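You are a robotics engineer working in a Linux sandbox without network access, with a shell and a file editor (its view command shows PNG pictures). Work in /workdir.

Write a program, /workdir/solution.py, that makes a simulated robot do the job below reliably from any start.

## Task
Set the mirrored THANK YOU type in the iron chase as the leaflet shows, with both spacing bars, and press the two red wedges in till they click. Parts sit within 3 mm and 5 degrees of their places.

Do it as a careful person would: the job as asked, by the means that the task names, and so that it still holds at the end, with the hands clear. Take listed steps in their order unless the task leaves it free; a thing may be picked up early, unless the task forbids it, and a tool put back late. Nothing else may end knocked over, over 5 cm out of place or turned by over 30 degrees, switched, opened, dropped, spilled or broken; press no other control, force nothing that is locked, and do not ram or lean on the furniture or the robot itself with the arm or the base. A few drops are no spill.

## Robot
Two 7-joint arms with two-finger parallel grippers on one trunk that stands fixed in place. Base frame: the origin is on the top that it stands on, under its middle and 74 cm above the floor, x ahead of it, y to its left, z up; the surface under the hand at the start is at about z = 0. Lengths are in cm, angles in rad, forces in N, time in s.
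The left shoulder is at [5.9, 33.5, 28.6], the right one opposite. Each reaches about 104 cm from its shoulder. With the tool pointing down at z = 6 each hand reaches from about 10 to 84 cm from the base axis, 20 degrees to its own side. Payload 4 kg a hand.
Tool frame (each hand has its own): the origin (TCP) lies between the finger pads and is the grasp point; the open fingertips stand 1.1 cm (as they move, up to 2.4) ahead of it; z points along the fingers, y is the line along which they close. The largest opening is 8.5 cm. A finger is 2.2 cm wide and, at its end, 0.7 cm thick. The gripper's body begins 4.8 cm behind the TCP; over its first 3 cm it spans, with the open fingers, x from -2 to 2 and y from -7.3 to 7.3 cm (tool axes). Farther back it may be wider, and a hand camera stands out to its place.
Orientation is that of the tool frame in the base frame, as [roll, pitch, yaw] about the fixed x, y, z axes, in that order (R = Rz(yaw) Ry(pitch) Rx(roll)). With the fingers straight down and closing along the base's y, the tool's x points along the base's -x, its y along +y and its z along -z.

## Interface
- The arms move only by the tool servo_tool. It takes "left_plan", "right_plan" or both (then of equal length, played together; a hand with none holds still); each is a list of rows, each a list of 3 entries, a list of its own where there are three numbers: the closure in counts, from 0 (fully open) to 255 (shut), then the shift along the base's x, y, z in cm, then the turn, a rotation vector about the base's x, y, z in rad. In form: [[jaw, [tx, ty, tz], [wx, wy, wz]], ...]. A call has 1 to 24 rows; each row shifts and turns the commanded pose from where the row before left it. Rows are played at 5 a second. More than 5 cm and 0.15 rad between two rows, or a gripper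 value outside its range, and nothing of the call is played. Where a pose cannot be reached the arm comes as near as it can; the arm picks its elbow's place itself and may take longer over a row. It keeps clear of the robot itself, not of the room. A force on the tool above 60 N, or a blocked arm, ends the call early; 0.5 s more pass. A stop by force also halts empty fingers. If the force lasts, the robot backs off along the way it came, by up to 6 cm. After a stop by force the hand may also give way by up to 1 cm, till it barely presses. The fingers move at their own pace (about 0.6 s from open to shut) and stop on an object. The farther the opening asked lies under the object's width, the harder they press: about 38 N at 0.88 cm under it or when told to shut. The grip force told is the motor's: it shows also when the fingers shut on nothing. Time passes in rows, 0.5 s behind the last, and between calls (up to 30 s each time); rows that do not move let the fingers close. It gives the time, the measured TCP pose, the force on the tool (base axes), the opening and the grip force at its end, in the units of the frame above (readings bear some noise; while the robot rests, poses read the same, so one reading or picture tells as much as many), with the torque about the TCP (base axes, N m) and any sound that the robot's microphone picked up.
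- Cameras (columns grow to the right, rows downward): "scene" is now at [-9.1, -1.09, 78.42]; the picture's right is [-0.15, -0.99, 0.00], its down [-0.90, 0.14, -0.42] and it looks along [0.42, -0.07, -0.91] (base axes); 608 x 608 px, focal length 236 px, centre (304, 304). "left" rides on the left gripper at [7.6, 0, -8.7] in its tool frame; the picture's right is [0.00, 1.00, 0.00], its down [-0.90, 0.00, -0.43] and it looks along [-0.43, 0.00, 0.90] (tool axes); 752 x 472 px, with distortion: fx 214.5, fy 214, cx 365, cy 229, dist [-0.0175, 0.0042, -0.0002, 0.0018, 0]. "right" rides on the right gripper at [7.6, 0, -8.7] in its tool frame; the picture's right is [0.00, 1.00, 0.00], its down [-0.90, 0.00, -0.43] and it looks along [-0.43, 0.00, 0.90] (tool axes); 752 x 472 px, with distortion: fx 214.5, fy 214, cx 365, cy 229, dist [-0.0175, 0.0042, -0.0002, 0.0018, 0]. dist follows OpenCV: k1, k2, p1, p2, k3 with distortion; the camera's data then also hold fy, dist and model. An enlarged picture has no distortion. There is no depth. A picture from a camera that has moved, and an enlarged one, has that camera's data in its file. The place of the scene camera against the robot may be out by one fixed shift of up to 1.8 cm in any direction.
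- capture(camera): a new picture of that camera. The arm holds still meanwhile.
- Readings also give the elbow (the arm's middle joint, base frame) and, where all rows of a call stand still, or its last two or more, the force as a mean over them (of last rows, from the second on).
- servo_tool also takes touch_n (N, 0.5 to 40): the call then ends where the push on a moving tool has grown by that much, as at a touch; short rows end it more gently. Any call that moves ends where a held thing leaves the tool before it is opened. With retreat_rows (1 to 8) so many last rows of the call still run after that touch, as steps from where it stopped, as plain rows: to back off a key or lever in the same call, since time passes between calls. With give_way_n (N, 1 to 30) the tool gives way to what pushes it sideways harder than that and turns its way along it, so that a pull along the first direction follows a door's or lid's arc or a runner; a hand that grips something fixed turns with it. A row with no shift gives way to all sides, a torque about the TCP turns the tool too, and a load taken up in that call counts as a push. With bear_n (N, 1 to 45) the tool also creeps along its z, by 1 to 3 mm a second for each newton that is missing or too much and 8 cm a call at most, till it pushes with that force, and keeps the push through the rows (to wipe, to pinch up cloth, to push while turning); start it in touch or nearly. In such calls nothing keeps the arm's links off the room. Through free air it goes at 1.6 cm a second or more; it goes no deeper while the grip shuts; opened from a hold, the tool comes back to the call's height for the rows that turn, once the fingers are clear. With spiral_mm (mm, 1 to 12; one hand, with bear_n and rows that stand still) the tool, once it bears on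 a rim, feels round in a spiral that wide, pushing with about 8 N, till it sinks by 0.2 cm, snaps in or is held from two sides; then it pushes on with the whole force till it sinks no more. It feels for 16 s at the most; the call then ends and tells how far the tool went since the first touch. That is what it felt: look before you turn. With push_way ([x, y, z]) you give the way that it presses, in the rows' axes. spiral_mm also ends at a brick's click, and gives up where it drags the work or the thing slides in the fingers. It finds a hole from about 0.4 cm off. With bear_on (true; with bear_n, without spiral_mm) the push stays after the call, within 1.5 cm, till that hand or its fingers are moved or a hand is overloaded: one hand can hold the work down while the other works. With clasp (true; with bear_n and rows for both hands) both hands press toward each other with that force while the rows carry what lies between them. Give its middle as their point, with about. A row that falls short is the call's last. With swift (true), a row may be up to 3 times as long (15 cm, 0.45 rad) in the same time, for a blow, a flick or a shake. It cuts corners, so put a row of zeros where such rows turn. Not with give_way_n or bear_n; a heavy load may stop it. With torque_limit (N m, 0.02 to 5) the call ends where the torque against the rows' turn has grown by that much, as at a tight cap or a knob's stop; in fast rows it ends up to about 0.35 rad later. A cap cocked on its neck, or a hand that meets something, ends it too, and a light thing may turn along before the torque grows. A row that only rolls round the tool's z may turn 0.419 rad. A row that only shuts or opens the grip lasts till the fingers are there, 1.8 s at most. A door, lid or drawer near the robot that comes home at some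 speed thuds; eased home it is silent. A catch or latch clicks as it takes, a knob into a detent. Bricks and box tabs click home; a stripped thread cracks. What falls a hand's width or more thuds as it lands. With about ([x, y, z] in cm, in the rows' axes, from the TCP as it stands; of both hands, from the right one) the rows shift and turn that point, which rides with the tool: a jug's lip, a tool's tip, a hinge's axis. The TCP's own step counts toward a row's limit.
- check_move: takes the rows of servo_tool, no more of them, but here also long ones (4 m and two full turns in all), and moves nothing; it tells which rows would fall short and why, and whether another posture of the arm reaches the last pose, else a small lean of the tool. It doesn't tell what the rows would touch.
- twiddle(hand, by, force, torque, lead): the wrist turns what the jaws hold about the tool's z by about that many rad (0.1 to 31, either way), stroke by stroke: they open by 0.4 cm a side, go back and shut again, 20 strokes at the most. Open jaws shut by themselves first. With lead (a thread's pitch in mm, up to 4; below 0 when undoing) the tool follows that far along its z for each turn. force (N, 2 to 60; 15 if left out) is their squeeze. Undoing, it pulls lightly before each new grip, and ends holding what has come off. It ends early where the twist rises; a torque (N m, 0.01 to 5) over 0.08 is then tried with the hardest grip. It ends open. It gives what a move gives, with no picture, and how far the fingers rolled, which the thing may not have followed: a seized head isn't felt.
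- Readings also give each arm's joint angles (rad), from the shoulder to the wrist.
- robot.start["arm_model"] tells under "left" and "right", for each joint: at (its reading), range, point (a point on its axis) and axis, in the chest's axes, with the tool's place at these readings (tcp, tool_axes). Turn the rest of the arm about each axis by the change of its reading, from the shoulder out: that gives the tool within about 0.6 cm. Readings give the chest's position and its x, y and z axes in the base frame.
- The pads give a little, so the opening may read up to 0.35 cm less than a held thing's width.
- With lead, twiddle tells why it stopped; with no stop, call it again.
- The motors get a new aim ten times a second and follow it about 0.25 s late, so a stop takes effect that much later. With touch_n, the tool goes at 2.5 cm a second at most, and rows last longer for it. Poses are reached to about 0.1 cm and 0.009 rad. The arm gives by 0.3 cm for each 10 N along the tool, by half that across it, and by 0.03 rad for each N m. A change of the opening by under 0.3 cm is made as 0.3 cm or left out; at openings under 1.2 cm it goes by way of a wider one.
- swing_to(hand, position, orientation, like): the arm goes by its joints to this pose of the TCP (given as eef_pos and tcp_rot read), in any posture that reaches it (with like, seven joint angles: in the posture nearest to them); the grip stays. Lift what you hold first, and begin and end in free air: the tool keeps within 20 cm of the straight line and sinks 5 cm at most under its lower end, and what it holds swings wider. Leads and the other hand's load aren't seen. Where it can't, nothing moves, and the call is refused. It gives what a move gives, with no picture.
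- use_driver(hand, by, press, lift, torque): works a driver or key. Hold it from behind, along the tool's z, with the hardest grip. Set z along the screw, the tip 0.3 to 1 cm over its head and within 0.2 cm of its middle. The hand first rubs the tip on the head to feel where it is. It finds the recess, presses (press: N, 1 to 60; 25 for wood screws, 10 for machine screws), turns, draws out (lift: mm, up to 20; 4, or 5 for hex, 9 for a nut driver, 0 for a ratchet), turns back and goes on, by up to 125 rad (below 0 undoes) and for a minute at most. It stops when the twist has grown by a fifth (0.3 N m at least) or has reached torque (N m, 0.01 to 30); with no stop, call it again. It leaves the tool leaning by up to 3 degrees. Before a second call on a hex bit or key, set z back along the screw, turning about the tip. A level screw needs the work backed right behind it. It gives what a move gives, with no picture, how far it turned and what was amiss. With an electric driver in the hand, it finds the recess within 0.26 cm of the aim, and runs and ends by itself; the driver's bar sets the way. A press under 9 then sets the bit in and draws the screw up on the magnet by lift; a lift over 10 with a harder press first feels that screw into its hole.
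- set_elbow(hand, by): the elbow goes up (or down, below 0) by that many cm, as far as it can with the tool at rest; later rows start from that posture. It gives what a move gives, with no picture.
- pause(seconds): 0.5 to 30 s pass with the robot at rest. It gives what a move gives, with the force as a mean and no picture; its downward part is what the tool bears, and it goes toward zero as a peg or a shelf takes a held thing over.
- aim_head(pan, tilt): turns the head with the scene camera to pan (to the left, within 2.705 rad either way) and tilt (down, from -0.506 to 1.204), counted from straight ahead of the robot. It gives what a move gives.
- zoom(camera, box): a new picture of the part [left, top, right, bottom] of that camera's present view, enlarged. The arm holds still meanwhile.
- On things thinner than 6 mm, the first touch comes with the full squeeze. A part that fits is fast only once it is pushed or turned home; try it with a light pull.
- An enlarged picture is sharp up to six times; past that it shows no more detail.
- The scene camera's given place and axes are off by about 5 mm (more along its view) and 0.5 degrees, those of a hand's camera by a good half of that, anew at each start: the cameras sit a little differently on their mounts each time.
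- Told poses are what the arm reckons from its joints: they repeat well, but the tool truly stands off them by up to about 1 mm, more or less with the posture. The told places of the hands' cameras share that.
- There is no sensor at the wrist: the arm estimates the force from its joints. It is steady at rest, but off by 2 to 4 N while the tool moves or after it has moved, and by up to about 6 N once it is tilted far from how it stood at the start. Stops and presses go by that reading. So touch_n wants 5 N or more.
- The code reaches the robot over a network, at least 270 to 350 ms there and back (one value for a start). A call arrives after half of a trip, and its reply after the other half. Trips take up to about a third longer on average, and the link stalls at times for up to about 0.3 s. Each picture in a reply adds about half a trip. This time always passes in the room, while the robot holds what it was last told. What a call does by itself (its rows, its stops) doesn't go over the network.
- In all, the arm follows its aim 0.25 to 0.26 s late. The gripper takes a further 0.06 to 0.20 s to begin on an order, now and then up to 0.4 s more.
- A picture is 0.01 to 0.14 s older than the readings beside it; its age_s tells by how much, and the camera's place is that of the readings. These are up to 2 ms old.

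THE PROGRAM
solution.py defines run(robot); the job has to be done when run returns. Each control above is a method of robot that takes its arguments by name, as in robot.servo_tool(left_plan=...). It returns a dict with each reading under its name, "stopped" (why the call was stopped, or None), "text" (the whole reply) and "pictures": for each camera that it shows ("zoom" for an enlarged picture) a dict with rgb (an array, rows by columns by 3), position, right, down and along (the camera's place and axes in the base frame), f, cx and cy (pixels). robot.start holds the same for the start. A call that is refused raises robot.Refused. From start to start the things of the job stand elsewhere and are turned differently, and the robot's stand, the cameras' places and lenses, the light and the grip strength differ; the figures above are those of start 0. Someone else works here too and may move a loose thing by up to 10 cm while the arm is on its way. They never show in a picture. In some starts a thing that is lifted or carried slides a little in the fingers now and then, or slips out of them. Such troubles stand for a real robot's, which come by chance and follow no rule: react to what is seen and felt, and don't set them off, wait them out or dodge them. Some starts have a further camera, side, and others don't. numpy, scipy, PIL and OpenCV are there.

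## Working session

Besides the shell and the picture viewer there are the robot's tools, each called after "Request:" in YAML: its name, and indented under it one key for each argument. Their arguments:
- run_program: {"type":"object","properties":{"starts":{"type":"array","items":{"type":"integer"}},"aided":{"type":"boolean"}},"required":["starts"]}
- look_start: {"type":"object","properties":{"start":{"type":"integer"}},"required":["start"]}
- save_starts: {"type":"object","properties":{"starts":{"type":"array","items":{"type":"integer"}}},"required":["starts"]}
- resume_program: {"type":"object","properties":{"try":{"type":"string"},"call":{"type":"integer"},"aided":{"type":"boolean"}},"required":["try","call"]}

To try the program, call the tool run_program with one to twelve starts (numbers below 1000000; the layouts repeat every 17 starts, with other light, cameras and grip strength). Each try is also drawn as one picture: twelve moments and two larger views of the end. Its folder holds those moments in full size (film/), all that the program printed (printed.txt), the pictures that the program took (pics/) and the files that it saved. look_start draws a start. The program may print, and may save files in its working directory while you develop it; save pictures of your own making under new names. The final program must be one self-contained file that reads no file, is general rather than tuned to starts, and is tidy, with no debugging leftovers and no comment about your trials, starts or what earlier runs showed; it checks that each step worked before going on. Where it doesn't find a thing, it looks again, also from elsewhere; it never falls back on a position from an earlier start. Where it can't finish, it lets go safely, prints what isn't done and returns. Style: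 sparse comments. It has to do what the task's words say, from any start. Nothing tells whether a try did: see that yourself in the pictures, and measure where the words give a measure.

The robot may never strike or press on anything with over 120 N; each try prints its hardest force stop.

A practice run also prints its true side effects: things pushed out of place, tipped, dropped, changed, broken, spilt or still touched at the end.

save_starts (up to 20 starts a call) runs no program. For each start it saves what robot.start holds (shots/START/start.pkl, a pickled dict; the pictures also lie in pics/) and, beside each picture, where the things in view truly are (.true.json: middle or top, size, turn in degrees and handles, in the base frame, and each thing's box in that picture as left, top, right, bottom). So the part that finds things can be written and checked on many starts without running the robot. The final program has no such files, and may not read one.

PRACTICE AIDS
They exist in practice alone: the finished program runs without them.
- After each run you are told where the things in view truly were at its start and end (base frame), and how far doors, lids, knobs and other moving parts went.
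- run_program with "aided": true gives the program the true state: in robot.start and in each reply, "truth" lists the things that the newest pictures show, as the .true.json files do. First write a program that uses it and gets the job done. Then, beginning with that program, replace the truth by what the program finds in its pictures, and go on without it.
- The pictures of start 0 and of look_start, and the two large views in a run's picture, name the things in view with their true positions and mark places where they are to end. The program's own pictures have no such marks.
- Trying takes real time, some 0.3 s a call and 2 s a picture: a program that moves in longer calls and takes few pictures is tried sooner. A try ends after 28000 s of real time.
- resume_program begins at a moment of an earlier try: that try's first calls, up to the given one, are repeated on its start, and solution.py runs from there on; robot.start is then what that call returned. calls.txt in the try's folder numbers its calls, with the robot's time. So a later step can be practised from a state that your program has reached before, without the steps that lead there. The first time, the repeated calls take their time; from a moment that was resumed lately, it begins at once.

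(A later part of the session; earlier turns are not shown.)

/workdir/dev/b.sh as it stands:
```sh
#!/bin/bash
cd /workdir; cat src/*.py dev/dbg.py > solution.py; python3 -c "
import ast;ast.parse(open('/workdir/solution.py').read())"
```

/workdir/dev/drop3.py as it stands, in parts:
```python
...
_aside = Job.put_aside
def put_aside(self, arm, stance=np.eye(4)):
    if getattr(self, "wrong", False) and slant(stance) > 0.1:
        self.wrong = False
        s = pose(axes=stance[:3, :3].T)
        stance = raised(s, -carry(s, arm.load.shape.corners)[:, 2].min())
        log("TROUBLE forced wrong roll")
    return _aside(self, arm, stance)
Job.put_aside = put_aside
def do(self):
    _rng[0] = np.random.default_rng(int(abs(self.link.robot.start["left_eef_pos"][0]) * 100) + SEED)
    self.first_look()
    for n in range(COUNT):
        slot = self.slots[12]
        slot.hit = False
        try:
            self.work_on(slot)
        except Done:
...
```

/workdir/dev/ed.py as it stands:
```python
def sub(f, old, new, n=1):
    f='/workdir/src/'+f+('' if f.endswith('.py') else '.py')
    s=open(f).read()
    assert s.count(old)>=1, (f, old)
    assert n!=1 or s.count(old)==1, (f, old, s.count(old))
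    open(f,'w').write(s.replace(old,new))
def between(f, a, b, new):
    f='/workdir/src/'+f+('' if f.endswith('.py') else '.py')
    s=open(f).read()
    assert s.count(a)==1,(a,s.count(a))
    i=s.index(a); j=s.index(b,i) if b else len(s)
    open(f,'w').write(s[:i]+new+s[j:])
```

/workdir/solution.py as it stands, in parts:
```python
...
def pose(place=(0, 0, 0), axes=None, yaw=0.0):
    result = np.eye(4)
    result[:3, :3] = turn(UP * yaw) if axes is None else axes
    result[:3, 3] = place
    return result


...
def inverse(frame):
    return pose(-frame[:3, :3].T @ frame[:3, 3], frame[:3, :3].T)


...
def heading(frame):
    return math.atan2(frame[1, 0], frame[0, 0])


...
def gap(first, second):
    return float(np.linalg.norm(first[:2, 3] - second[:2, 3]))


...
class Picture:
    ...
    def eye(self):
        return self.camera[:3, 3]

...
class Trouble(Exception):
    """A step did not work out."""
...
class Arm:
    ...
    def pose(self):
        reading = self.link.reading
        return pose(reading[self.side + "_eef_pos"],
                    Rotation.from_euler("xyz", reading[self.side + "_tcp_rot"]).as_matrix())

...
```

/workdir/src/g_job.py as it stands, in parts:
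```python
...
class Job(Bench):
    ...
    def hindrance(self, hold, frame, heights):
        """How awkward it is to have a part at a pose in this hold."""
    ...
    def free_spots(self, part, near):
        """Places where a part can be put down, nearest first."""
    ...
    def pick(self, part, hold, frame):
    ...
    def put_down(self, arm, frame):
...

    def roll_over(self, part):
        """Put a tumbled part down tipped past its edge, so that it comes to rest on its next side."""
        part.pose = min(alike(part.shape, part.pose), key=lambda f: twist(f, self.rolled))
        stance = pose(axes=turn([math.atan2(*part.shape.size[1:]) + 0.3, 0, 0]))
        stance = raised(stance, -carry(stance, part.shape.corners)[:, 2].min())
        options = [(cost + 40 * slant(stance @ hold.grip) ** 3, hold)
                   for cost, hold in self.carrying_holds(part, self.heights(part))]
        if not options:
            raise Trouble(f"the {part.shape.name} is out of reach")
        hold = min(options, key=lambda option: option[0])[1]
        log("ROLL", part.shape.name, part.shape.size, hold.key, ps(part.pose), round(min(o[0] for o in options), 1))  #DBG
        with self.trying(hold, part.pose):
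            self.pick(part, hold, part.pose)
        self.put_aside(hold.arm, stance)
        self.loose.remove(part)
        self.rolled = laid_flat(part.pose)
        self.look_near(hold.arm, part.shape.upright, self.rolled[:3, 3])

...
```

```bash
cd /workdir/dev; python3 - <<'E'
from ed import *
between('g_job.py','    def put_aside(','    def roll_over(','''    def put_aside(self, arm, stance=np.eye(4)):
        load, heights = arm.load, self.heights()
        here = arm.pose @ inverse(load.grip)
        places = self.free_spots(load.part, here[:3, 3])

        def cost(frame):
            return self.hindrance(load, frame, heights) + 0.1 * gap(frame, here)

        frames = [min((pose(place, yaw=heading(here) + k * math.pi / 4) @ stance for place in places), key=cost)
                  for k in range(8) if places]
        for frame in sorted(frames, key=cost)[:4]:
            with contextlib.suppress(Blocked):
                return self.put_down(arm, frame)
        raise Trouble("there is no room to put a part down")

''')
sub('g_job.py','''            self.pick(part, hold, part.pose)
        self.put_aside(hold.arm, stance)
''','''            self.pick(part, hold, part.pose)
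            self.put_aside(hold.arm, stance)
''')
E
cd ..; grep -n "def put_aside" -A36 src/g_job.py; bash dev/b.sh; (echo 'SEED, MODES, WRONG, COUNT = 2, ["side", "side", "rim", "in"], 0.0, 6'; cat dev/drop3.py) >> solution.py; python3 -c "import ast;ast.parse(open('solution.py').read())"
```

```text
228:    def put_aside(self, arm, stance=np.eye(4)):
229-        load, heights = arm.load, self.heights()
230-        here = arm.pose @ inverse(load.grip)
231-        places = self.free_spots(load.part, here[:3, 3])
232-
233-        def cost(frame):
234-            return self.hindrance(load, frame, heights) + 0.1 * gap(frame, here)
235-
236-        frames = [min((pose(place, yaw=heading(here) + k * math.pi / 4) @ stance for place in places), key=cost)
237-                  for k in range(8) if places]
238-        for frame in sorted(frames, key=cost)[:4]:
239-            with contextlib.suppress(Blocked):
240-                return self.put_down(arm, frame)
241-        raise Trouble("there is no room to put a part down")
242-
243-    def roll_over(self, part):
244-        """Put a tumbled part down tipped past its edge, so that it comes to rest on its next side."""
245-        part.pose = min(alike(part.shape, part.pose), key=lambda f: twist(f, self.rolled))
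246-        stance = pose(axes=turn([math.atan2(*part.shape.size[1:]) + 0.3, 0, 0]))
247-        stance = raised(stance, -carry(stance, part.shape.corners)[:, 2].min())
248-        options = [(cost + 40 * slant(stance @ hold.grip) ** 3, hold)
249-                   for cost, hold in self.carrying_holds(part, self.heights(part))]
250-        if not options:
251-            raise Trouble(f"the {part.shape.name} is out of reach")
252-        hold = min(options, key=lambda option: option[0])[1]
253-        log("ROLL", part.shape.name, part.shape.size, hold.key, ps(part.pose), round(min(o[0] for o in options), 1))  #DBG
254-        with self.trying(hold, part.pose):
255-            self.pick(part, hold, part.pose)
256-            self.put_aside(hold.arm, stance)
257-        self.loose.remove(part)
258-        self.rolled = laid_flat(part.pose)
259-        self.look_near(hold.arm, part.shape.upright, self.rolled[:3, 3])
260-
261-    # ---- setting a part
262-
263-    def tool_at(self, load, slot, x, y, z, pitch=0.0):
264-        """The tool's pose with the part that far off its slot and its foot at a height."""
```

Request:
run_program:
  starts: [300,305,301,308]

```text
start 300: the program ran to its end; ended at 891 s after 580 calls; force stops 0; side effects: none; picture: runs/043_start300/film.png
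truly, at the start (base frame, cm): iron chase middle [32.8, 62.5, 0.9], turned -94.0 degrees; letter t block middle [18.6, 52.3, 1.2], turned -71.0 degrees; letter h block middle [55.2, 83.1, 1.2], turned 68.0 degrees; letter a block middle [33.9, 34.8, 1.2], turned 100.0 degrees; letter n block middle [13.7, 76.3, 1.2], turned -150.0 degrees; letter k block middle [12.5, 51.4, 1.2], turned -99.0 degrees; star block middle [48.6, 70.8, 1.2], turned 106.0 degrees; letter y block middle [47.8, 36.7, 1.2], turned 143.0 degrees; letter o block middle [29.5, 83.7, 1.2], turned -49.0 degrees; letter u block middle [27.6, 40.8, 1.2], turned -120.0 degrees; heart block middle [24.5, 48.9, 1.2], turned -95.0 degrees; spacing bar middle [12.8, 83.2, 0.7], turned 172.0 degrees; spacing bar middle [31.7, 77.1, 0.7], turned -8.0 degrees; red wedge middle [18.2, 45.1, 1.1], turned 36.0 degrees; red wedge middle [33.8, 41.3, 1.1], turned 163.0 degrees; stamp handle middle [42.0, 10.0, 3.8], turned 90.0 degrees
truly, at the end (base frame, cm): iron chase middle [32.8, 62.5, 0.9], turned -94.0 degrees; letter t block middle [18.6, 52.3, 1.2], turned -71.0 degrees; letter h block middle [55.2, 83.1, 1.2], turned 68.0 degrees; letter a block middle [33.9, 34.8, 1.2], turned 100.0 degrees; letter n block middle [13.7, 76.3, 1.2], turned -150.0 degrees; letter k block middle [12.5, 51.4, 1.2], turned -99.0 degrees; star block middle [48.6, 70.8, 1.2], turned 106.0 degrees; letter y block middle [47.8, 36.7, 1.2], turned 143.0 degrees; letter o block middle [29.5, 83.6, 1.2], turned -49.0 degrees; letter u block middle [27.6, 40.8, 1.2], turned -120.0 degrees; heart block middle [24.5, 48.9, 1.2], turned -95.0 degrees; spacing bar middle [12.8, 83.2, 0.7], turned 172.0 degrees; spacing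 bar middle [31.7, 77.1, 0.7], turned -8.0 degrees; red wedge middle [18.2, 45.1, 1.1], turned 36.0 degrees; red wedge middle [41.1, 45.9, 1.1], turned 168.0 degrees; label feeder middle [43.1, -60.5, 3.8], turned -90.0 degrees
Trying again: let fall.
Trying again: let fall.
Trying again: stopped in row 5 (left hand): the held thing left the tool; the commanded pose is now the measured one.
Trying again: let fall.
Trying again: let fall.
Trying again: the wedge has moved.
Trying again: let fall.
Trying again: let fall.
Trying again: the wedge is not where it was.
Not set: K, N, A, H, T, bar, heart, U, O, Y, star, bar, wedge, wedge.
 891.1  END ['K', 'N', 'A', 'H', 'T', 'bar', 'heart', 'U', 'O', 'Y', 'star', 'bar', 'wedge', 'wedge']

start 305: the program ran to its end; ended at 979 s after 606 calls; force stops 0; side effects: none; picture: runs/043_start305/film.png
truly, at the start (base frame, cm): iron chase middle [19.1, -6.6, 0.9], turned -9.0 degrees; letter t block middle [28.6, -22.7, 1.2], turned -46.0 degrees; letter h block middle [39.3, -15.3, 1.2], turned -123.0 degrees; letter a block middle [49.5, -16.9, 1.2], turned 136.0 degrees; letter n block middle [13.5, 26.2, 1.2], turned -40.0 degrees; letter k block middle [39.9, 6.6, 1.2], turned 104.0 degrees; star block middle [32.7, 20.8, 1.2], turned -40.0 degrees; letter y block middle [23.0, -27.2, 1.2], turned -9.0 degrees; letter o block middle [46.1, 30.4, 1.2], turned 64.0 degrees; letter u block middle [20.7, -21.3, 1.2], turned 0.0 degrees; heart block middle [32.0, 6.9, 1.2], turned -173.0 degrees; spacing bar middle [38.8, 22.4, 0.7], turned 96.0 degrees; spacing bar middle [48.1, 12.2, 0.7], turned 112.0 degrees; red wedge middle [39.4, -5.3, 1.1], turned -118.0 degrees; red wedge middle [45.7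, -3.5, 1.1], turned -58.0 degrees; stamp handle middle [48.0, -39.0, 3.8], turned 90.0 degrees
truly, at the end (base frame, cm): iron chase middle [19.1, -6.6, 0.9], turned -9.0 degrees; letter t block middle [28.6, -22.7, 1.2], turned -46.0 degrees; letter h block middle [39.3, -15.3, 1.2], turned -123.0 degrees; letter a block middle [49.5, -16.9, 1.2], turned 136.0 degrees; letter n block middle [13.5, 26.2, 1.2], turned -40.0 degrees; letter k block middle [39.9, 6.6, 1.2], turned 104.0 degrees; star block middle [32.7, 20.8, 1.2], turned -40.0 degrees; letter y block middle [23.0, -27.2, 1.2], turned -9.0 degrees; letter o block middle [46.1, 30.4, 1.2], turned 64.0 degrees; letter u block middle [20.7, -21.3, 1.2], turned 0.0 degrees; heart block middle [32.0, 6.9, 1.2], turned -173.0 degrees; spacing bar middle [38.8, 22.4, 0.7], turned 96.0 degrees; spacing bar middle [48.1, 12.2, 0.7], turned 112.0 degrees; red wedge middle [33.0, -10.0, 1.1], turned 7.0 degrees; red wedge middle [41.2, -8.8, 1.1], turned -124.0 degrees; stamp handle middle [42.0, -50.0, 3.8], turned 90.0 degrees
Trying again: let fall.
Trying again: let fall.
Trying again: let fall.
Trying again: let fall.
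Trying again: let fall.
Trying again: let fall.
Not set: K, N, A, H, T, bar, heart, U, O, Y, star, bar, wedge, wedge.
 978.7  END ['K', 'N', 'A', 'H', 'T', 'bar', 'heart', 'U', 'O', 'Y', 'star', 'bar', 'wedge', 'wedge']

start 301: the program ran to its end; ended at 731 s after 435 calls; force stops 0; side effects: none; picture: runs/043_start301/film.png
truly, at the start (base frame, cm): iron chase middle [34.0, -3.2, 0.9], turned -95.0 degrees; letter t block middle [20.4, 0.0, 1.2], turned -30.0 degrees; letter h block middle [18.7, 14.4, 1.2], turned -146.0 degrees; letter a block middle [16.4, -11.1, 1.2], turned -59.0 degrees; letter n block middle [10.5, 17.3, 1.2], turned 76.0 degrees; letter k block middle [20.1, 29.3, 1.2], turned 109.0 degrees; star block middle [32.5, -17.3, 1.2], turned -9.0 degrees; letter y block middle [47.3, -10.0, 1.2], turned -124.0 degrees; letter o block middle [31.7, 14.1, 1.2], turned -55.0 degrees; letter u block middle [26.3, -18.5, 1.2], turned 60.0 degrees; heart block middle [42.2, 16.1, 1.2], turned 153.0 degrees; spacing bar middle [25.8, 21.2, 0.7], turned -100.0 degrees; spacing bar middle [46.5, 27.7, 0.7], turned -55.0 degrees; red wedge middle [19.6, -29.6, 1.1], turned 9.0 degrees; red wedge middle [19.6, -19.2, 1.1], turned 11.0 degrees; leaflet middle [62.6, -3.5, 13.3], turned -91.0 degrees
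truly, at the end (base frame, cm): iron chase middle [34.0, -3.2, 0.9], turned -95.0 degrees; letter t block middle [20.4, -0.3, 1.2], turned -30.0 degrees; letter h block middle [18.7, 14.4, 1.2], turned -146.0 degrees; letter a block middle [16.4, -11.1, 1.2], turned -59.0 degrees; letter n block middle [10.5, 17.3, 1.2], turned 76.0 degrees; letter k block middle [20.1, 29.3, 1.2], turned 109.0 degrees; star block middle [32.5, -17.3, 1.2], turned -9.0 degrees; letter y block middle [47.3, -10.0, 1.2], turned -124.0 degrees; letter o block middle [31.7, 14.1, 1.2], turned -55.0 degrees; letter u block middle [26.3, -18.5, 1.2], turned 60.0 degrees; heart block middle [42.2, 16.1, 1.2], turned 153.0 degrees; spacing bar middle [25.8, 21.2, 0.7], turned -100.0 degrees; spacing bar middle [46.5, 27.7, 0.7], turned -55.0 degrees; red wedge middle [39.0, -24.0, 1.1], turned 168.0 degrees; red wedge middle [17.0, -19.9, 1.1], turned 10.0 degrees; stamp handle middle [42.0, -50.0, 3.8], turned 90.0 degrees
Trying again: let fall.
Trying again: there is no clear way.
Trying again: let fall.
Trying again: let fall.
Trying again: the wedge has moved.
Trying again: let fall.
Not set: K, N, A, H, T, bar, heart, U, O, Y, star, bar, wedge, wedge.
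 731.2  END ['K', 'N', 'A', 'H', 'T', 'bar', 'heart', 'U', 'O', 'Y', 'star', 'bar', 'wedge', 'wedge']

start 308: the program ran to its end; ended at 695 s after 445 calls; force stops 0; side effects: none; picture: runs/043_start308/film.png
truly, at the start (base frame, cm): iron chase middle [33.1, 53.3, 0.9], turned -92.0 degrees; letter t block middle [37.5, 36.0, 1.2], turned 174.0 degrees; letter h block middle [6.3, 78.6, 1.2], turned 12.0 degrees; letter a block middle [34.1, 67.3, 1.2], turned 113.0 degrees; letter n block middle [30.1, 73.5, 1.2], turned 133.0 degrees; letter k block middle [40.9, 70.5, 1.2], turned 84.0 degrees; star block middle [23.7, 74.0, 1.2], turned 175.0 degrees; letter y block middle [19.1, 35.0, 1.2], turned 1.0 degrees; letter o block middle [39.5, 75.7, 1.2], turned -104.0 degrees; letter u block middle [43.7, 37.7, 1.2], turned 150.0 degrees; heart block middle [14.5, 48.5, 1.2], turned 142.0 degrees; spacing bar middle [28.5, 83.7, 0.7], turned -18.0 degrees; spacing bar middle [46.7, 58.9, 0.7], turned -115.0 degrees; red wedge middle [45.4, 26.8, 1.1], turned -153.0 degrees; red wedge middle [29.7, 35.8, 1.1], turned 0.0 degrees; stamp handle middle [42.0, 10.0, 3.8], turned 90.0 degrees
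truly, at the end (base frame, cm): iron chase middle [33.1, 53.3, 0.9], turned -92.0 degrees; letter t block middle [37.5, 36.0, 1.2], turned 174.0 degrees; letter h block middle [6.3, 78.6, 1.2], turned 12.0 degrees; letter a block middle [34.1, 67.3, 1.2], turned 113.0 degrees; letter n block middle [30.1, 73.5, 1.2], turned 133.0 degrees; letter k block middle [40.9, 70.5, 1.2], turned 84.0 degrees; star block middle [23.7, 74.0, 1.2], turned 175.0 degrees; letter y block middle [19.1, 35.0, 1.2], turned 1.0 degrees; letter o block middle [39.5, 75.7, 1.2], turned -104.0 degrees; letter u block middle [43.7, 37.7, 1.2], turned 150.0 degrees; heart block middle [14.5, 48.5, 1.2], turned 142.0 degrees; spacing bar middle [28.5, 83.7, 0.7], turned -18.0 degrees; spacing bar middle [46.7, 58.9, 0.7], turned -115.0 degrees; red wedge middle [45.4, 26.8, 1.1], turned -153.0 degrees; red wedge middle [31.0, 38.0, 1.1], turned -82.0 degrees; label feeder middle [43.1, -60.5, 3.8], turned -90.0 degrees
Trying again: let fall.
Trying again: let fall.
Trying again: let fall.
Trying again: let fall.
Trying again: let fall.
Not set: K, N, A, H, T, bar, heart, U, O, Y, star, bar, wedge, wedge.
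 694.5  END ['K', 'N', 'A', 'H', 'T', 'bar', 'heart', 'U', 'O', 'Y', 'star', 'bar', 'wedge', 'wedge']
```

```bash
cd /workdir; for s in 300 305 301 308; do f=runs/043_start$s/log.txt; echo "$s forced $(grep -c 'TROUBLE forced' $f) rolls $(grep -c ROLL $f) upright $(grep -c 'upright again' $f) gaveup $(grep -c GAVE $f)"; done; bash dev/final.sh; cp solution.py final_v3.py; grep -n "#" solution.py | grep -v "# ---"
```

```text
300 forced 6 rolls 11 upright 7 gaveup 0
305 forced 6 rolls 11 upright 6 gaveup 0
301 forced 5 rolls 7 upright 5 gaveup 0
308 forced 5 rolls 8 upright 5 gaveup 0
unused ['_', 'run']
undefined []
1812 lines
96:# Each kind of edge has a tone (a mix of log colours) that rises toward its inside.
552:POSTS = np.array([[6, 33, 7.0], [6, -33, 7.0], [0, 0, 4.6]])  # the arms' bases and the head's pole: x, y, berth
630:        # Where a warm camera cuts off even the table's red, blue alone has to tell.
979:            self.link.call("pause", seconds=0.5)  # a stretched arm is slow to settle
1311:            # From afar the empty chase looks much the same turned round.
1394:        aside = 0.0 if shape in (BAR, WEDGE) else 0.25  # keeps the fingers off the block set before
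1454:        for part in [p for p in parts if p.pose[2, 3] > 0.1] or parts:  # one that lies on the chase goes first
```

Request:
run_program:
  starts: [312,313,314,315,316,317,318,319,320,321,322,323]

```text
start 312: the program ran to its end; ended at 842 s after 531 calls; force stops 0; side effects: none; picture: runs/044_start312/film.png
truly, at the start (base frame, cm): iron chase middle [30.8, 26.0, 0.9], turned -78.0 degrees; letter t block middle [42.4, -0.4, 1.2], turned 159.0 degrees; letter h block middle [28.3, 52.2, 1.2], turned 99.0 degrees; letter a block middle [17.7, 15.7, 1.2], turned 93.0 degrees; letter n block middle [45.9, 28.6, 1.2], turned -8.0 degrees; star block middle [39.2, 61.2, 1.2], turned -131.0 degrees; letter y block middle [28.0, 40.1, 1.2], turned -102.0 degrees; letter o block middle [18.5, 40.9, 1.2], turned 99.0 degrees; letter u block middle [39.9, 9.1, 1.2], turned -10.0 degrees; heart block middle [25.5, 46.8, 1.2], turned 104.0 degrees; spacing bar middle [34.4, 47.5, 0.7], turned -82.0 degrees; spacing bar middle [57.7, 51.5, 0.7], turned 89.0 degrees; red wedge middle [35.3, 2.9, 1.1], turned 168.0 degrees; red wedge middle [45.7, 10.2, 1.1], turned -72.0 degrees; leaflet middle [62.9, 15.8, 13.3], turned -90.0 degrees; stamp handle middle [48.0, -9.0, 3.8], turned 90.0 degrees
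truly, at the end (base frame, cm): iron chase middle [30.8, 26.0, 0.9], turned -78.0 degrees; letter t block middle [36.4, 21.8, 2.0], turned -78.0 degrees; letter h block middle [35.9, 24.2, 2.0], turned -78.0 degrees; letter a block middle [35.3, 26.9, 2.0], turned -78.0 degrees; letter n block middle [34.8, 29.6, 2.0], turned -78.0 degrees; letter k block middle [34.2, 32.1, 2.0], turned -78.0 degrees; star block middle [31.5, 20.8, 2.0], turned -78.0 degrees; letter y block middle [31.0, 23.4, 2.0], turned -78.0 degrees; letter o block middle [30.4, 26.0, 2.0], turned 102.0 degrees; letter u block middle [29.9, 28.5, 2.0], turned -78.0 degrees; heart block middle [29.3, 31.0, 2.0], turned -78.0 degrees; spacing bar middle [32.9, 26.4, 1.5], turned 102.0 degrees; spacing bar middle [28.0, 25.3, 1.5], turned -78.0 degrees; red wedge middle [25.2, 28.3, 1.9], turned 103.0 degrees; red wedge middle [26.6, 21.5, 1.9], turned -78.0 degrees; carousel wheel middle [39.5, -54.5, 1.2], turned -70.0 degrees
Trying again: the grip missed the U.
Trying again: there is no clear way.
The type is set and both wedges have clicked.

start 313: the program ran to its end; ended at 958 s after 593 calls; force stops 0; side effects: none; picture: runs/044_start313/film.png
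truly, at the start (base frame, cm): iron chase middle [33.7, 51.3, 0.9], turned -99.0 degrees; letter t block middle [19.2, 60.1, 1.2], turned 116.0 degrees; letter h block middle [48.6, 46.6, 1.2], turned 152.0 degrees; letter a block middle [47.2, 57.1, 1.2], turned 65.0 degrees; letter n block middle [37.1, 80.5, 1.2], turned 172.0 degrees; letter k block middle [54.8, 84.5, 1.2], turned 17.0 degrees; star block middle [46.0, 71.6, 1.2], turned 15.0 degrees; letter y block middle [22.4, 34.3, 1.2], turned -44.0 degrees; letter o block middle [39.7, 65.1, 1.2], turned -151.0 degrees; letter u block middle [41.8, 31.4, 1.2], turned -38.0 degrees; heart block middle [30.6, 66.6, 1.2], turned -118.0 degrees; spacing bar middle [18.4, 92.4, 0.7], turned 109.0 degrees; spacing bar middle [6.0, 66.2, 0.7], turned 162.0 degrees; red wedge middle [31.9, 37.3, 1.1], turned 54.0 degrees; red wedge middle [18.8, 44.4, 1.1], turned -144.0 degrees; stamp handle middle [42.0, 10.0, 3.8], turned 90.0 degrees
truly, at the end (base frame, cm): iron chase middle [33.7, 51.3, 0.9], turned -99.0 degrees; letter t block middle [37.4, 45.4, 2.0], turned -99.0 degrees; letter h block middle [37.8, 47.9, 2.0], turned 81.0 degrees; letter a block middle [38.2, 50.6, 2.0], turned -99.0 degrees; letter n block middle [38.6, 53.3, 2.0], turned -99.0 degrees; letter k block middle [39.0, 55.8, 2.0], turned -99.0 degrees; star block middle [32.5, 46.3, 2.0], turned -99.0 degrees; letter y block middle [32.9, 48.9, 2.0], turned -99.0 degrees; letter o block middle [33.3, 51.5, 2.0], turned -99.0 degrees; letter u block middle [33.7, 54.0, 2.0], turned -99.0 degrees; heart block middle [34.0, 56.5, 2.0], turned -99.0 degrees; spacing bar middle [30.8, 51.8, 1.5], turned 81.0 degrees; spacing bar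 middle [35.7, 51.0, 1.5], turned 81.0 degrees; red wedge middle [29.2, 55.5, 1.9], turned 82.0 degrees; red wedge middle [28.1, 48.6, 1.9], turned -99.0 degrees; label feeder middle [43.1, -60.5, 3.8], turned -90.0 degrees
Trying again: the H is not where it was.
Trying again: there is no clear way.
Trying again: there is no clear way.
Trying again: stopped in row 7 (left hand): the held thing left the tool; the commanded pose is now the measured one.
The type is set and both wedges have clicked.

start 314: the program ran to its end; ended at 876 s after 534 calls; force stops 0; side effects: none; picture: runs/044_start314/film.png
truly, at the start (base frame, cm): iron chase middle [29.0, 38.6, 0.9], turned -95.0 degrees; letter t block middle [33.0, 19.7, 1.2], turned -118.0 degrees; letter h block middle [12.0, 41.6, 1.2], turned 141.0 degrees; letter a block middle [26.3, 25.8, 1.2], turned 88.0 degrees; letter n block middle [44.2, 51.6, 1.2], turned 52.0 degrees; letter k block middle [20.5, 55.7, 1.2], turned -13.0 degrees; star block middle [17.6, 72.3, 1.2], turned 167.0 degrees; letter y block middle [23.9, 13.8, 1.2], turned 14.0 degrees; letter o block middle [35.1, 54.7, 1.2], turned -128.0 degrees; letter u block middle [20.2, 19.6, 1.2], turned 130.0 degrees; heart block middle [31.7, 69.2, 1.2], turned 97.0 degrees; spacing bar middle [31.0, 79.9, 0.7], turned -118.0 degrees; spacing bar middle [41.9, 65.4, 0.7], turned 107.0 degrees; red wedge middle [40.5, 20.9, 1.1], turned -48.0 degrees; red wedge middle [43.6, 31.8, 1.1], turned -56.0 degrees; stamp handle middle [37.0, 6.0, 3.8], turned 90.0 degrees
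truly, at the end (base frame, cm): iron chase middle [29.0, 38.6, 0.9], turned -95.0 degrees; letter t block middle [33.2, 33.0, 2.0], turned -95.0 degrees; letter h block middle [33.4, 35.4, 2.0], turned -95.0 degrees; letter a block middle [33.6, 38.1, 2.0], turned -95.0 degrees; letter n block middle [33.9, 40.9, 2.0], turned 85.0 degrees; letter k block middle [34.1, 43.4, 2.0], turned -95.0 degrees; star block middle [28.2, 33.4, 2.0], turned -95.0 degrees; letter y block middle [28.4, 36.0, 2.0], turned -95.0 degrees; letter o block middle [28.7, 38.7, 2.0], turned -95.0 degrees; letter u block middle [28.9, 41.3, 2.0], turned -95.0 degrees; heart block middle [29.1, 43.8, 2.0], turned -95.0 degrees; spacing bar middle [26.1, 38.9, 1.5], turned -95.0 degrees; spacing bar middle [31.1, 38.3, 1.5], turned 85.0 degrees; red wedge middle [24.3, 42.5, 1.9], turned 85.0 degrees; red wedge middle [23.7, 35.6, 1.9], turned 85.0 degrees; label feeder middle [38.1, -75.5, 3.8], turned -90.0 degrees
Trying again: the grip missed the star.
Trying again: there is no clear way.
The type is set and both wedges have clicked.

start 315: the program ran to its end; ended at 681 s after 460 calls; force stops 0; side effects: none; picture: runs/044_start315/film.png
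truly, at the start (base frame, cm): iron chase middle [33.5, 47.1, 0.9], turned -96.0 degrees; letter t block middle [42.4, 18.8, 1.2], turned -150.0 degrees; letter h block middle [11.0, 55.3, 1.2], turned -70.0 degrees; letter a block middle [28.5, 33.9, 1.2], turned 123.0 degrees; letter n block middle [57.6, 73.1, 1.2], turned -55.0 degrees; letter k block middle [17.3, 48.3, 1.2], turned -157.0 degrees; star block middle [42.9, 72.0, 1.2], turned -99.0 degrees; letter y block middle [41.7, 29.6, 1.2], turned 152.0 degrees; letter o block middle [27.0, 60.0, 1.2], turned 71.0 degrees; letter u block middle [49.1, 31.1, 1.2], turned 35.0 degrees; heart block middle [48.3, 42.1, 1.2], turned -50.0 degrees; spacing bar middle [22.1, 69.8, 0.7], turned 147.0 degrees; spacing bar middle [48.7, 63.0, 0.7], turned 87.0 degrees; red wedge middle [25.2, 24.1, 1.1], turned 90.0 degrees; red wedge middle [15.4, 36.6, 1.1], turned -98.0 degrees; stamp handle middle [42.0, 5.5, 3.8], turned 90.0 degrees
truly, at the end (base frame, cm): iron chase middle [33.5, 47.1, 0.9], turned -96.0 degrees; letter t block middle [37.6, 41.3, 2.0], turned -96.0 degrees; letter h block middle [37.8, 43.8, 2.0], turned -96.0 degrees; letter a block middle [38.1, 46.5, 2.0], turned -96.0 degrees; letter n block middle [38.4, 49.3, 2.0], turned -96.0 degrees; letter k block middle [38.6, 51.9, 2.0], turned -96.0 degrees; star block middle [32.6, 42.0, 2.0], turned -96.0 degrees; letter y block middle [32.9, 44.6, 2.0], turned -96.0 degrees; letter o block middle [33.1, 47.3, 2.0], turned 84.0 degrees; letter u block middle [33.4, 49.8, 2.0], turned -96.0 degrees; heart block middle [33.7, 52.3, 2.0], turned -96.0 degrees; spacing bar middle [35.6, 46.9, 1.5], turned 84.0 degrees; spacing bar middle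 [30.6, 47.4, 1.5], turned 84.0 degrees; red wedge middle [28.9, 51.1, 1.9], turned 85.0 degrees; red wedge middle [28.1, 44.1, 1.9], turned 84.0 degrees; label feeder middle [43.1, -70.5, 3.8], turned -90.0 degrees
Trying again: there is no clear way.
The type is set and both wedges have clicked.

start 316: the program ran to its end; ended at 810 s after 516 calls; force stops 0; side effects: none; picture: runs/044_start316/film.png
truly, at the start (base frame, cm): iron chase middle [39.5, -2.0, 0.9], turned -12.0 degrees; letter t block middle [15.7, 5.7, 1.2], turned 95.0 degrees; letter h block middle [37.7, 17.9, 1.2], turned -78.0 degrees; letter a block middle [44.7, -26.1, 1.2], turned -75.0 degrees; letter n block middle [4.3, 15.7, 1.2], turned -70.0 degrees; letter k block middle [37.5, 12.8, 1.2], turned -100.0 degrees; star block middle [8.7, 5.1, 1.2], turned -36.0 degrees; letter y block middle [23.1, 7.5, 1.2], turned -83.0 degrees; letter o block middle [23.3, -3.7, 1.2], turned -124.0 degrees; letter u block middle [23.0, -27.5, 1.2], turned 129.0 degrees; heart block middle [47.7, -15.1, 1.2], turned -165.0 degrees; spacing bar middle [24.1, 33.9, 0.7], turned -5.0 degrees; spacing bar middle [52.5, 17.0, 0.7], turned 32.0 degrees; red wedge middle [9.3, -9.1, 1.1], turned -8.0 degrees; red wedge middle [41.9, -20.9, 1.1], turned 103.0 degrees; stamp handle middle [48.0, -39.0, 3.8], turned 90.0 degrees
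truly, at the end (base frame, cm): iron chase middle [39.5, -2.0, 0.9], turned -12.0 degrees; letter t block middle [45.6, 1.4, 2.0], turned -12.0 degrees; letter h block middle [43.2, 1.9, 2.0], turned -12.0 degrees; letter a block middle [40.5, 2.5, 2.0], turned -12.0 degrees; letter n block middle [37.8, 3.1, 2.0], turned 168.0 degrees; letter k block middle [35.3, 3.6, 2.0], turned -12.0 degrees; star block middle [44.5, -3.4, 2.0], turned -12.0 degrees; letter y block middle [41.9, -2.9, 2.0], turned -12.0 degrees; letter o block middle [39.3, -2.3, 2.0], turned -12.0 degrees; letter u block middle [36.8, -1.8, 2.0], turned -12.0 degrees; heart block middle [34.3, -1.3, 2.0], turned -12.0 degrees; spacing bar middle [38.9, -4.8, 1.5], turned -12.0 degrees; spacing bar middle [40.0, 0.1, 1.5], turned -12.0 degrees; red wedge middle [41.9, -7.6, 1.9], turned -12.0 degrees; red wedge middle [35.0, -6.2, 1.9], turned 168.0 degrees; stamp handle middle [42.0, -50.0, 3.8], turned 90.0 degrees
Trying again: the grip missed the T.
Trying again: stopped in row 5 (left hand): the held thing left the tool; the commanded pose is now the measured one.
The type is set and both wedges have clicked.

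start 317: the program ran to its end; ended at 800 s after 526 calls; force stops 0; side effects: none; picture: runs/044_start317/film.png
truly, at the start (base frame, cm): iron chase middle [32.8, 62.5, 0.9], turned -94.0 degrees; letter t block middle [18.6, 52.3, 1.2], turned -71.0 degrees; letter h block middle [55.2, 83.1, 1.2], turned 68.0 degrees; letter a block middle [33.8, 34.8, 1.2], turned 100.0 degrees; letter n block middle [13.7, 76.4, 1.2], turned -150.0 degrees; letter k block middle [12.5, 51.4, 1.2], turned -99.0 degrees; star block middle [48.6, 70.8, 1.2], turned 106.0 degrees; letter y block middle [47.8, 36.8, 1.2], turned 143.0 degrees; letter o block middle [29.5, 83.7, 1.2], turned -49.0 degrees; letter u block middle [27.5, 40.8, 1.2], turned -120.0 degrees; heart block middle [24.5, 48.9, 1.2], turned -95.0 degrees; spacing bar middle [12.8, 83.2, 0.7], turned 172.0 degrees; spacing bar middle [31.7, 77.1, 0.7], turned -8.0 degrees; red wedge middle [18.2, 45.1, 1.1], turned 36.0 degrees; red wedge middle [33.7, 41.3, 1.1], turned 163.0 degrees; stamp handle middle [42.0, 10.0, 3.8], turned 90.0 degrees
truly, at the end (base frame, cm): iron chase middle [32.8, 62.5, 0.9], turned -94.0 degrees; letter t block middle [37.0, 56.9, 2.0], turned -94.0 degrees; letter h block middle [37.2, 59.3, 2.0], turned 86.0 degrees; letter a block middle [37.4, 62.1, 2.0], turned -94.0 degrees; letter n block middle [37.6, 64.9, 2.0], turned -94.0 degrees; letter k block middle [37.7, 67.4, 2.0], turned -94.0 degrees; star block middle [32.1, 57.4, 2.0], turned -94.0 degrees; letter y block middle [32.2, 60.0, 2.0], turned -94.0 degrees; letter o block middle [32.4, 62.7, 2.0], turned -94.0 degrees; letter u block middle [32.6, 65.2, 2.0], turned -94.0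 degrees; heart block middle [32.7, 67.7, 2.0], turned -94.0 degrees; spacing bar middle [34.9, 62.3, 1.5], turned 86.0 degrees; spacing bar middle [29.9, 62.7, 1.5], turned 86.0 degrees; red wedge middle [27.5, 59.3, 1.9], turned 86.0 degrees; red wedge middle [28.0, 66.3, 1.9], turned 86.0 degrees; label feeder middle [43.1, -60.5, 3.8], turned -90.0 degrees
Trying again: the K is not where it was.
Trying again: the Y is not where it was.
The type is set and both wedges have clicked.

start 318: the program ran to its end; ended at 811 s after 506 calls; force stops 0; side effects: none; picture: runs/044_start318/film.png
truly, at the start (base frame, cm): iron chase middle [34.0, -3.2, 0.9], turned -95.0 degrees; letter t block middle [20.4, 0.0, 1.2], turned -30.0 degrees; letter h block middle [18.7, 14.4, 1.2], turned -146.0 degrees; letter a block middle [16.4, -11.1, 1.2], turned -59.0 degrees; letter n block middle [10.5, 17.3, 1.2], turned 76.0 degrees; letter k block middle [20.1, 29.3, 1.2], turned 109.0 degrees; star block middle [32.5, -17.3, 1.2], turned -9.0 degrees; letter y block middle [47.3, -10.0, 1.2], turned -124.0 degrees; letter o block middle [31.7, 14.1, 1.2], turned -55.0 degrees; letter u block middle [26.3, -18.5, 1.2], turned 60.0 degrees; heart block middle [42.2, 16.1, 1.2], turned 153.0 degrees; spacing bar middle [25.8, 21.2, 0.7], turned -100.0 degrees; spacing bar middle [46.5, 27.7, 0.7], turned -55.0 degrees; red wedge middle [19.6, -29.6, 1.1], turned 9.0 degrees; red wedge middle [19.6, -19.2, 1.1], turned 11.0 degrees; stamp handle middle [48.0, -39.0, 3.8], turned 90.0 degrees
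truly, at the end (base frame, cm): iron chase middle [34.0, -3.1, 0.9], turned -95.0 degrees; letter t block middle [38.0, -8.8, 2.0], turned -95.0 degrees; letter h block middle [38.3, -6.3, 2.0], turned -95.0 degrees; letter a block middle [38.5, -3.6, 2.0], turned -95.0 degrees; letter n block middle [38.8, -0.9, 2.0], turned 85.0 degrees; letter k block middle [39.1, 1.7, 2.0], turned -95.0 degrees; star block middle [33.1, -8.3, 2.0], turned -95.0 degrees; letter y block middle [33.3, -5.6, 2.0], turned -95.0 degrees; letter o block middle [33.6, -2.9, 2.0], turned -95.0 degrees; letter u block middle [33.8, -0.4, 2.0], turned -95.0 degrees; heart block middle [34.1, 2.1, 2.0], turned -95.0 degrees; spacing bar middle [36.1, -3.4, 1.5], turned -95.0 degrees; spacing bar middle [31.0, -2.8, 1.5], turned -95.0 degrees; red wedge middle [28.6, -6.1, 1.9], turned -96.0 degrees; red wedge middle [29.3, 0.8, 1.9], turned -96.0 degrees; stamp handle middle [42.0, -50.0, 3.8], turned 90.0 degrees
Trying again: there is no clear way.
Trying again: there is no clear way.
Trying again: there is no clear way.
The type is set and both wedges have clicked.

start 319: the program ran to its end; ended at 747 s after 483 calls; force stops 0; side effects: none; picture: runs/044_start319/film.png
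truly, at the start (base frame, cm): iron chase middle [33.5, 3.2, 0.9], turned -97.0 degrees; letter t block middle [47.3, -11.4, 1.2], turned -156.0 degrees; letter h block middle [49.7, 10.1, 1.2], turned 133.0 degrees; letter a block middle [41.7, -11.8, 1.2], turned 24.0 degrees; letter n block middle [22.5, 16.9, 1.2], turned -22.0 degrees; letter k block middle [38.1, 20.9, 1.2], turned -15.0 degrees; star block middle [20.2, 8.6, 1.2], turned 161.0 degrees; letter y block middle [29.0, -11.6, 1.2], turned 47.0 degrees; letter o block middle [25.4, 28.1, 1.2], turned 34.0 degrees; letter u block middle [41.7, -22.0, 1.2], turned 9.0 degrees; heart block middle [20.0, -11.3, 1.2], turned -144.0 degrees; spacing bar middle [34.1, 38.4, 0.7], turned -166.0 degrees; spacing bar middle [45.7, 20.5, 0.7], turned -96.0 degrees; red wedge middle [51.4, -19.5, 1.1], turned -23.0 degrees; red wedge middle [35.6, -16.4, 1.1], turned -133.0 degrees; stamp handle middle [42.0, -29.0, 3.8], turned 90.0 degrees
truly, at the end (base frame, cm): iron chase middle [33.5, 3.2, 0.9], turned -97.0 degrees; letter t block middle [37.4, -2.5, 2.0], turned -97.0 degrees; letter h block middle [37.7, -0.1, 2.0], turned 83.0 degrees; letter a block middle [38.0, 2.6, 2.0], turned -97.0 degrees; letter n block middle [38.4, 5.3, 2.0], turned -97.0 degrees; letter k block middle [38.7, 7.9, 2.0], turned -97.0 degrees; star block middle [32.4, -1.8, 2.0], turned -97.0 degrees; letter y block middle [32.7, 0.8, 2.0], turned -97.0 degrees; letter o block middle [33.1, 3.5, 2.0], turned 83.0 degrees; letter u block middle [33.4, 6.0, 2.0], turned -97.0 degrees; heart block middle [33.7, 8.5, 2.0], turned -97.0 degrees; spacing bar middle [30.6, 3.6, 1.5], turned 83.0 degrees; spacing bar middle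 [35.5, 3.0, 1.5], turned -97.0 degrees; red wedge middle [28.0, 0.4, 1.9], turned 83.0 degrees; red wedge middle [28.9, 7.3, 1.9], turned -97.0 degrees; leaflet middle [63.4, -54.5, 13.3], turned -90.0 degrees
The type is set and both wedges have clicked.

start 320: the program ran to its end; ended at 750 s after 483 calls; force stops 0; side effects: none; picture: runs/044_start320/film.png
truly, at the start (base frame, cm): iron chase middle [28.2, 45.5, 0.9], turned -90.0 degrees; letter t block middle [26.3, 22.4, 1.2], turned -104.0 degrees; letter h block middle [30.1, 68.7, 1.2], turned 38.0 degrees; letter a block middle [15.1, 33.0, 1.2], turned -147.0 degrees; letter n block middle [18.2, 80.1, 1.2], turned 136.0 degrees; letter k block middle [37.0, 80.0, 1.2], turned -20.0 degrees; star block middle [32.0, 62.6, 1.2], turned -172.0 degrees; letter y block middle [37.1, 64.8, 1.2], turned 148.0 degrees; letter o block middle [10.0, 48.9, 1.2], turned 42.0 degrees; letter u block middle [40.8, 45.6, 1.2], turned 144.0 degrees; heart block middle [14.1, 58.7, 1.2], turned -15.0 degrees; spacing bar middle [46.5, 71.1, 0.7], turned 145.0 degrees; spacing bar middle [19.3, 67.2, 0.7], turned -151.0 degrees; red wedge middle [16.4, 40.4, 1.1], turned 134.0 degrees; red wedge middle [42.5, 63.0, 1.1], turned -80.0 degrees; stamp handle middle [37.0, 5.5, 3.8], turned 90.0 degrees
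truly, at the end (base frame, cm): iron chase middle [28.2, 45.5, 0.9], turned -90.0 degrees; letter t block middle [32.8, 40.3, 2.0], turned -90.0 degrees; letter h block middle [32.8, 42.7, 2.0], turned -90.0 degrees; letter a block middle [32.8, 45.5, 2.0], turned -90.0 degrees; letter n block middle [32.8, 48.2, 2.0], turned 90.0 degrees; letter k block middle [32.8, 50.8, 2.0], turned -90.0 degrees; star block middle [27.8, 40.3, 2.0], turned -90.0 degrees; letter y block middle [27.8, 42.9, 2.0], turned -90.0 degrees; letter o block middle [27.8, 45.7, 2.0], turned 90.0 degrees; letter u block middle [27.8, 48.2, 2.0], turned -90.0 degrees; heart block middle [27.8, 50.7, 2.0], turned -90.0 degrees; spacing bar middle [25.3, 45.5, 1.5], turned 90.0 degrees; spacing bar middle [30.3, 45.4, 1.5], turned -90.0 degrees; red wedge middle [23.2, 42.0, 1.9], turned 90.0 degrees; red wedge middle [23.2, 49.0, 1.9], turned -90.0 degrees; label feeder middle [38.1, -70.5, 3.8], turned -90.0 degrees
Trying again: there is no clear way.
Trying again: the H is not where it was.
Trying again: the chase is out of reach.
The type is set and both wedges have clicked.

start 321: the program ran to its end; ended at 810 s after 502 calls; force stops 0; side effects: none; picture: runs/044_start321/film.png
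truly, at the start (base frame, cm): iron chase middle [29.6, -1.5, 0.9], turned -97.0 degrees; letter t block middle [22.5, -27.4, 1.2], turned -101.0 degrees; letter h block middle [42.1, -9.1, 1.2], turned -172.0 degrees; letter a block middle [13.7, -14.0, 1.2], turned -150.0 degrees; letter n block middle [16.3, 11.3, 1.2], turned -72.0 degrees; letter k block middle [41.0, 21.9, 1.2], turned -105.0 degrees; star block middle [43.2, 6.2, 1.2], turned 47.0 degrees; letter y block middle [22.6, 13.9, 1.2], turned -87.0 degrees; letter o block middle [35.3, 30.3, 1.2], turned 79.0 degrees; letter u block middle [39.8, -16.7, 1.2], turned -176.0 degrees; heart block middle [16.7, -1.0, 1.2], turned 82.0 degrees; spacing bar middle [24.1, 28.1, 0.7], turned -153.0 degrees; spacing bar middle [38.1, 14.4, 0.7], turned -25.0 degrees; red wedge middle [20.4, -20.9, 1.1], turned -68.0 degrees; red wedge middle [26.7, -16.2, 1.1], turned 157.0 degrees; stamp handle middle [43.0, -34.0, 3.8], turned 90.0 degrees
truly, at the end (base frame, cm): iron chase middle [29.6, -1.5, 0.9], turned -97.0 degrees; letter t block middle [33.6, -7.3, 2.0], turned -97.0 degrees; letter h block middle [33.9, -4.8, 2.0], turned -97.0 degrees; letter a block middle [34.2, -2.1, 2.0], turned -97.0 degrees; letter n block middle [34.5, 0.6, 2.0], turned -97.0 degrees; letter k block middle [34.8, 3.2, 2.0], turned -97.0 degrees; star block middle [28.6, -6.6, 2.0], turned -97.0 degrees; letter y block middle [28.9, -4.0, 2.0], turned -97.0 degrees; letter o block middle [29.2, -1.3, 2.0], turned -97.0 degrees; letter u block middle [29.5, 1.2, 2.0], turned -97.0 degrees; heart block middle [29.8, 3.7, 2.0], turned -97.0 degrees; spacing bar middle [26.7, -1.2, 1.5], turned -97.0 degrees; spacing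 bar middle [31.7, -1.7, 1.5], turned -97.0 degrees; red wedge middle [24.2, -4.4, 1.9], turned -97.0 degrees; red wedge middle [25.0, 2.6, 1.9], turned 83.0 degrees; leaflet middle [58.4, -59.5, 13.3], turned -90.0 degrees
The type is set and both wedges have clicked.

start 322: the program ran to its end; ended at 672 s after 453 calls; force stops 0; side effects: none; picture: runs/044_start322/film.png
truly, at the start (base frame, cm): iron chase middle [19.1, -6.6, 0.9], turned -9.0 degrees; letter t block middle [28.5, -22.7, 1.2], turned -46.0 degrees; letter h block middle [39.3, -15.4, 1.2], turned -123.0 degrees; letter a block middle [49.5, -16.9, 1.2], turned 136.0 degrees; letter n block middle [13.5, 26.2, 1.2], turned -40.0 degrees; letter k block middle [39.9, 6.5, 1.2], turned 104.0 degrees; star block middle [32.7, 20.8, 1.2], turned -40.0 degrees; letter y block middle [23.0, -27.3, 1.2], turned -9.0 degrees; letter o block middle [46.1, 30.4, 1.2], turned 64.0 degrees; letter u block middle [20.7, -21.3, 1.2], turned 0.0 degrees; heart block middle [32.0, 6.9, 1.2], turned -173.0 degrees; spacing bar middle [38.8, 22.4, 0.7], turned 96.0 degrees; spacing bar middle [48.1, 12.2, 0.7], turned 112.0 degrees; red wedge middle [39.4, -5.3, 1.1], turned -118.0 degrees; red wedge middle [45.7, -3.5, 1.1], turned -58.0 degrees; stamp handle middle [48.0, -39.0, 3.8], turned 90.0 degrees
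truly, at the end (base frame, cm): iron chase middle [19.1, -6.6, 0.9], turned -9.0 degrees; letter t block middle [25.1, -2.9, 2.0], turned -9.0 degrees; letter h block middle [22.6, -2.5, 2.0], turned 171.0 degrees; letter a block middle [19.9, -2.1, 2.0], turned -9.0 degrees; letter n block middle [17.2, -1.6, 2.0], turned -9.0 degrees; letter k block middle [14.6, -1.2, 2.0], turned -9.0 degrees; star block middle [24.2, -7.9, 2.0], turned -9.0 degrees; letter y block middle [21.6, -7.4, 2.0], turned -9.0 degrees; letter o block middle [18.9, -7.0, 2.0], turned -9.0 degrees; letter u block middle [16.4, -6.6, 2.0], turned -9.0 degrees; heart block middle [13.9, -6.2, 2.0], turned -9.0 degrees; spacing bar middle [19.5, -4.6, 1.5], turned -9.0 degrees; spacing bar middle [18.6, -9.5, 1.5], turned 171.0 degrees; red wedge middle [14.8, -11.0, 1.9], turned -9.0 degrees; red wedge middle [21.7, -12.2, 1.9], turned -9.0 degrees; stamp handle middle [42.0, -50.0, 3.8], turned 90.0 degrees
The type is set and both wedges have clicked.

start 323: the program ran to its end; ended at 774 s after 509 calls; force stops 0; side effects: none; picture: runs/044_start323/film.png
truly, at the start (base frame, cm): iron chase middle [33.9, -4.0, 0.9], turned 180.0 degrees; letter t block middle [13.7, -4.0, 1.2], turned 67.0 degrees; letter h block middle [23.3, 11.8, 1.2], turned -14.0 degrees; letter a block middle [16.2, -20.6, 1.2], turned -100.0 degrees; letter n block middle [33.0, 16.2, 1.2], turned -32.0 degrees; letter k block middle [21.4, 24.5, 1.2], turned -148.0 degrees; star block middle [27.2, 20.4, 1.2], turned -167.0 degrees; letter y block middle [21.0, -15.4, 1.2], turned -172.0 degrees; letter o block middle [17.9, 30.4, 1.2], turned 47.0 degrees; letter u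 block middle [45.8, -30.1, 1.2], turned -119.0 degrees; heart block middle [38.2, -21.0, 1.2], turned -176.0 degrees; spacing bar middle [41.1, 16.6, 0.7], turned -88.0 degrees; spacing bar middle [47.2, 17.4, 0.7], turned -100.0 degrees; red wedge middle [29.7, -29.1, 1.1], turned 3.0 degrees; red wedge middle [46.8, -2.6, 1.1], turned -40.0 degrees; stamp handle middle [42.0, -39.0, 3.8], turned 90.0 degrees
truly, at the end (base frame, cm): iron chase middle [33.9, -4.0, 0.9], turned 180.0 degrees; letter t block middle [28.6, -8.6, 2.0], turned 180.0 degrees; letter h block middle [31.1, -8.6, 2.0], turned 0.0 degrees; letter a block middle [33.8, -8.6, 2.0], turned 180.0 degrees; letter n block middle [36.6, -8.6, 2.0], turned 180.0 degrees; letter k block middle [39.2, -8.6, 2.0], turned 180.0 degrees; star block middle [28.8, -3.6, 2.0], turned -180.0 degrees; letter y block middle [31.4, -3.6, 2.0], turned 180.0 degrees; letter o block middle [34.1, -3.6, 2.0], turned 0.0 degrees; letter u block middle [36.6, -3.6, 2.0], turned 180.0 degrees; heart block middle [39.1, -3.6, 2.0], turned 180.0 degrees; spacing bar middle [33.9, -6.1, 1.5], turned 0.0 degrees; spacing bar middle [33.9, -1.1, 1.5], turned 0.0 degrees; red wedge middle [37.4, 1.0, 1.9], turned 0.0 degrees; red wedge middle [30.4, 1.0, 1.9], turned 180.0 degrees; stamp handle middle [42.0, -50.0, 3.8], turned 90.0 degrees
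Trying again: there is no clear way.
Trying again: there is no clear way.
Trying again: the grip missed the star.
The type is set and both wedges have clicked.
```

```bash
cd /workdir; ls runs/044_start312 runs/044_start312/film; head -c 600 runs/044_start312/calls.txt; cat runs/044_start312/printed.txt; cmp solution.py final_v3.py && echo same
```

```text
runs/044_start312:
calls.txt
film
film.png
pics
printed.txt
solution.py

runs/044_start312/film:
00_0s.png
01_37s.png
02_69s.png
03_93s.png
04_137s.png
05_193s.png
06_271s.png
07_378s.png
08_522s.png
09_617s.png
10_724s.png
11_842s.png
1 0.3 s zoom
2 0.9 s zoom
3 2.2 s zoom
4 4.4 s zoom
5 5.5 s zoom
6 6.6 s zoom
7 10.8 s zoom
8 12.2 s zoom
9 13.4 s zoom
10 14.6 s zoom
11 15.1 s zoom
12 18.3 s zoom
13 19.5 s zoom
14 22.8 s zoom
15 25.4 s zoom
16 26.4 s zoom
17 28.7 s zoom
18 29.8 s zoom
19 31.3 s check_move
20 33.7 s servo_tool
21 35.0 s pause
22 37.0 s servo_tool
23 38.4 s pause
24 40.7 s servo_tool
25 42.7 s servo_tool
26 45.2 s servo_tool
27 46.8 s set_elbow
28 47.2 s check_move
29 49.5 s servo_tool
30 51.3 s set_elbow
31 53.6 s servo_tool
32 55.0 s set_elbow
33 57.1 s servo_tool
34 58.6 s set_elbow
35 60.3 s servo_tool
36Trying again: the grip missed the U.
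Trying again: there is no clear way.
The type is set and both wedges have clicked.
same
```

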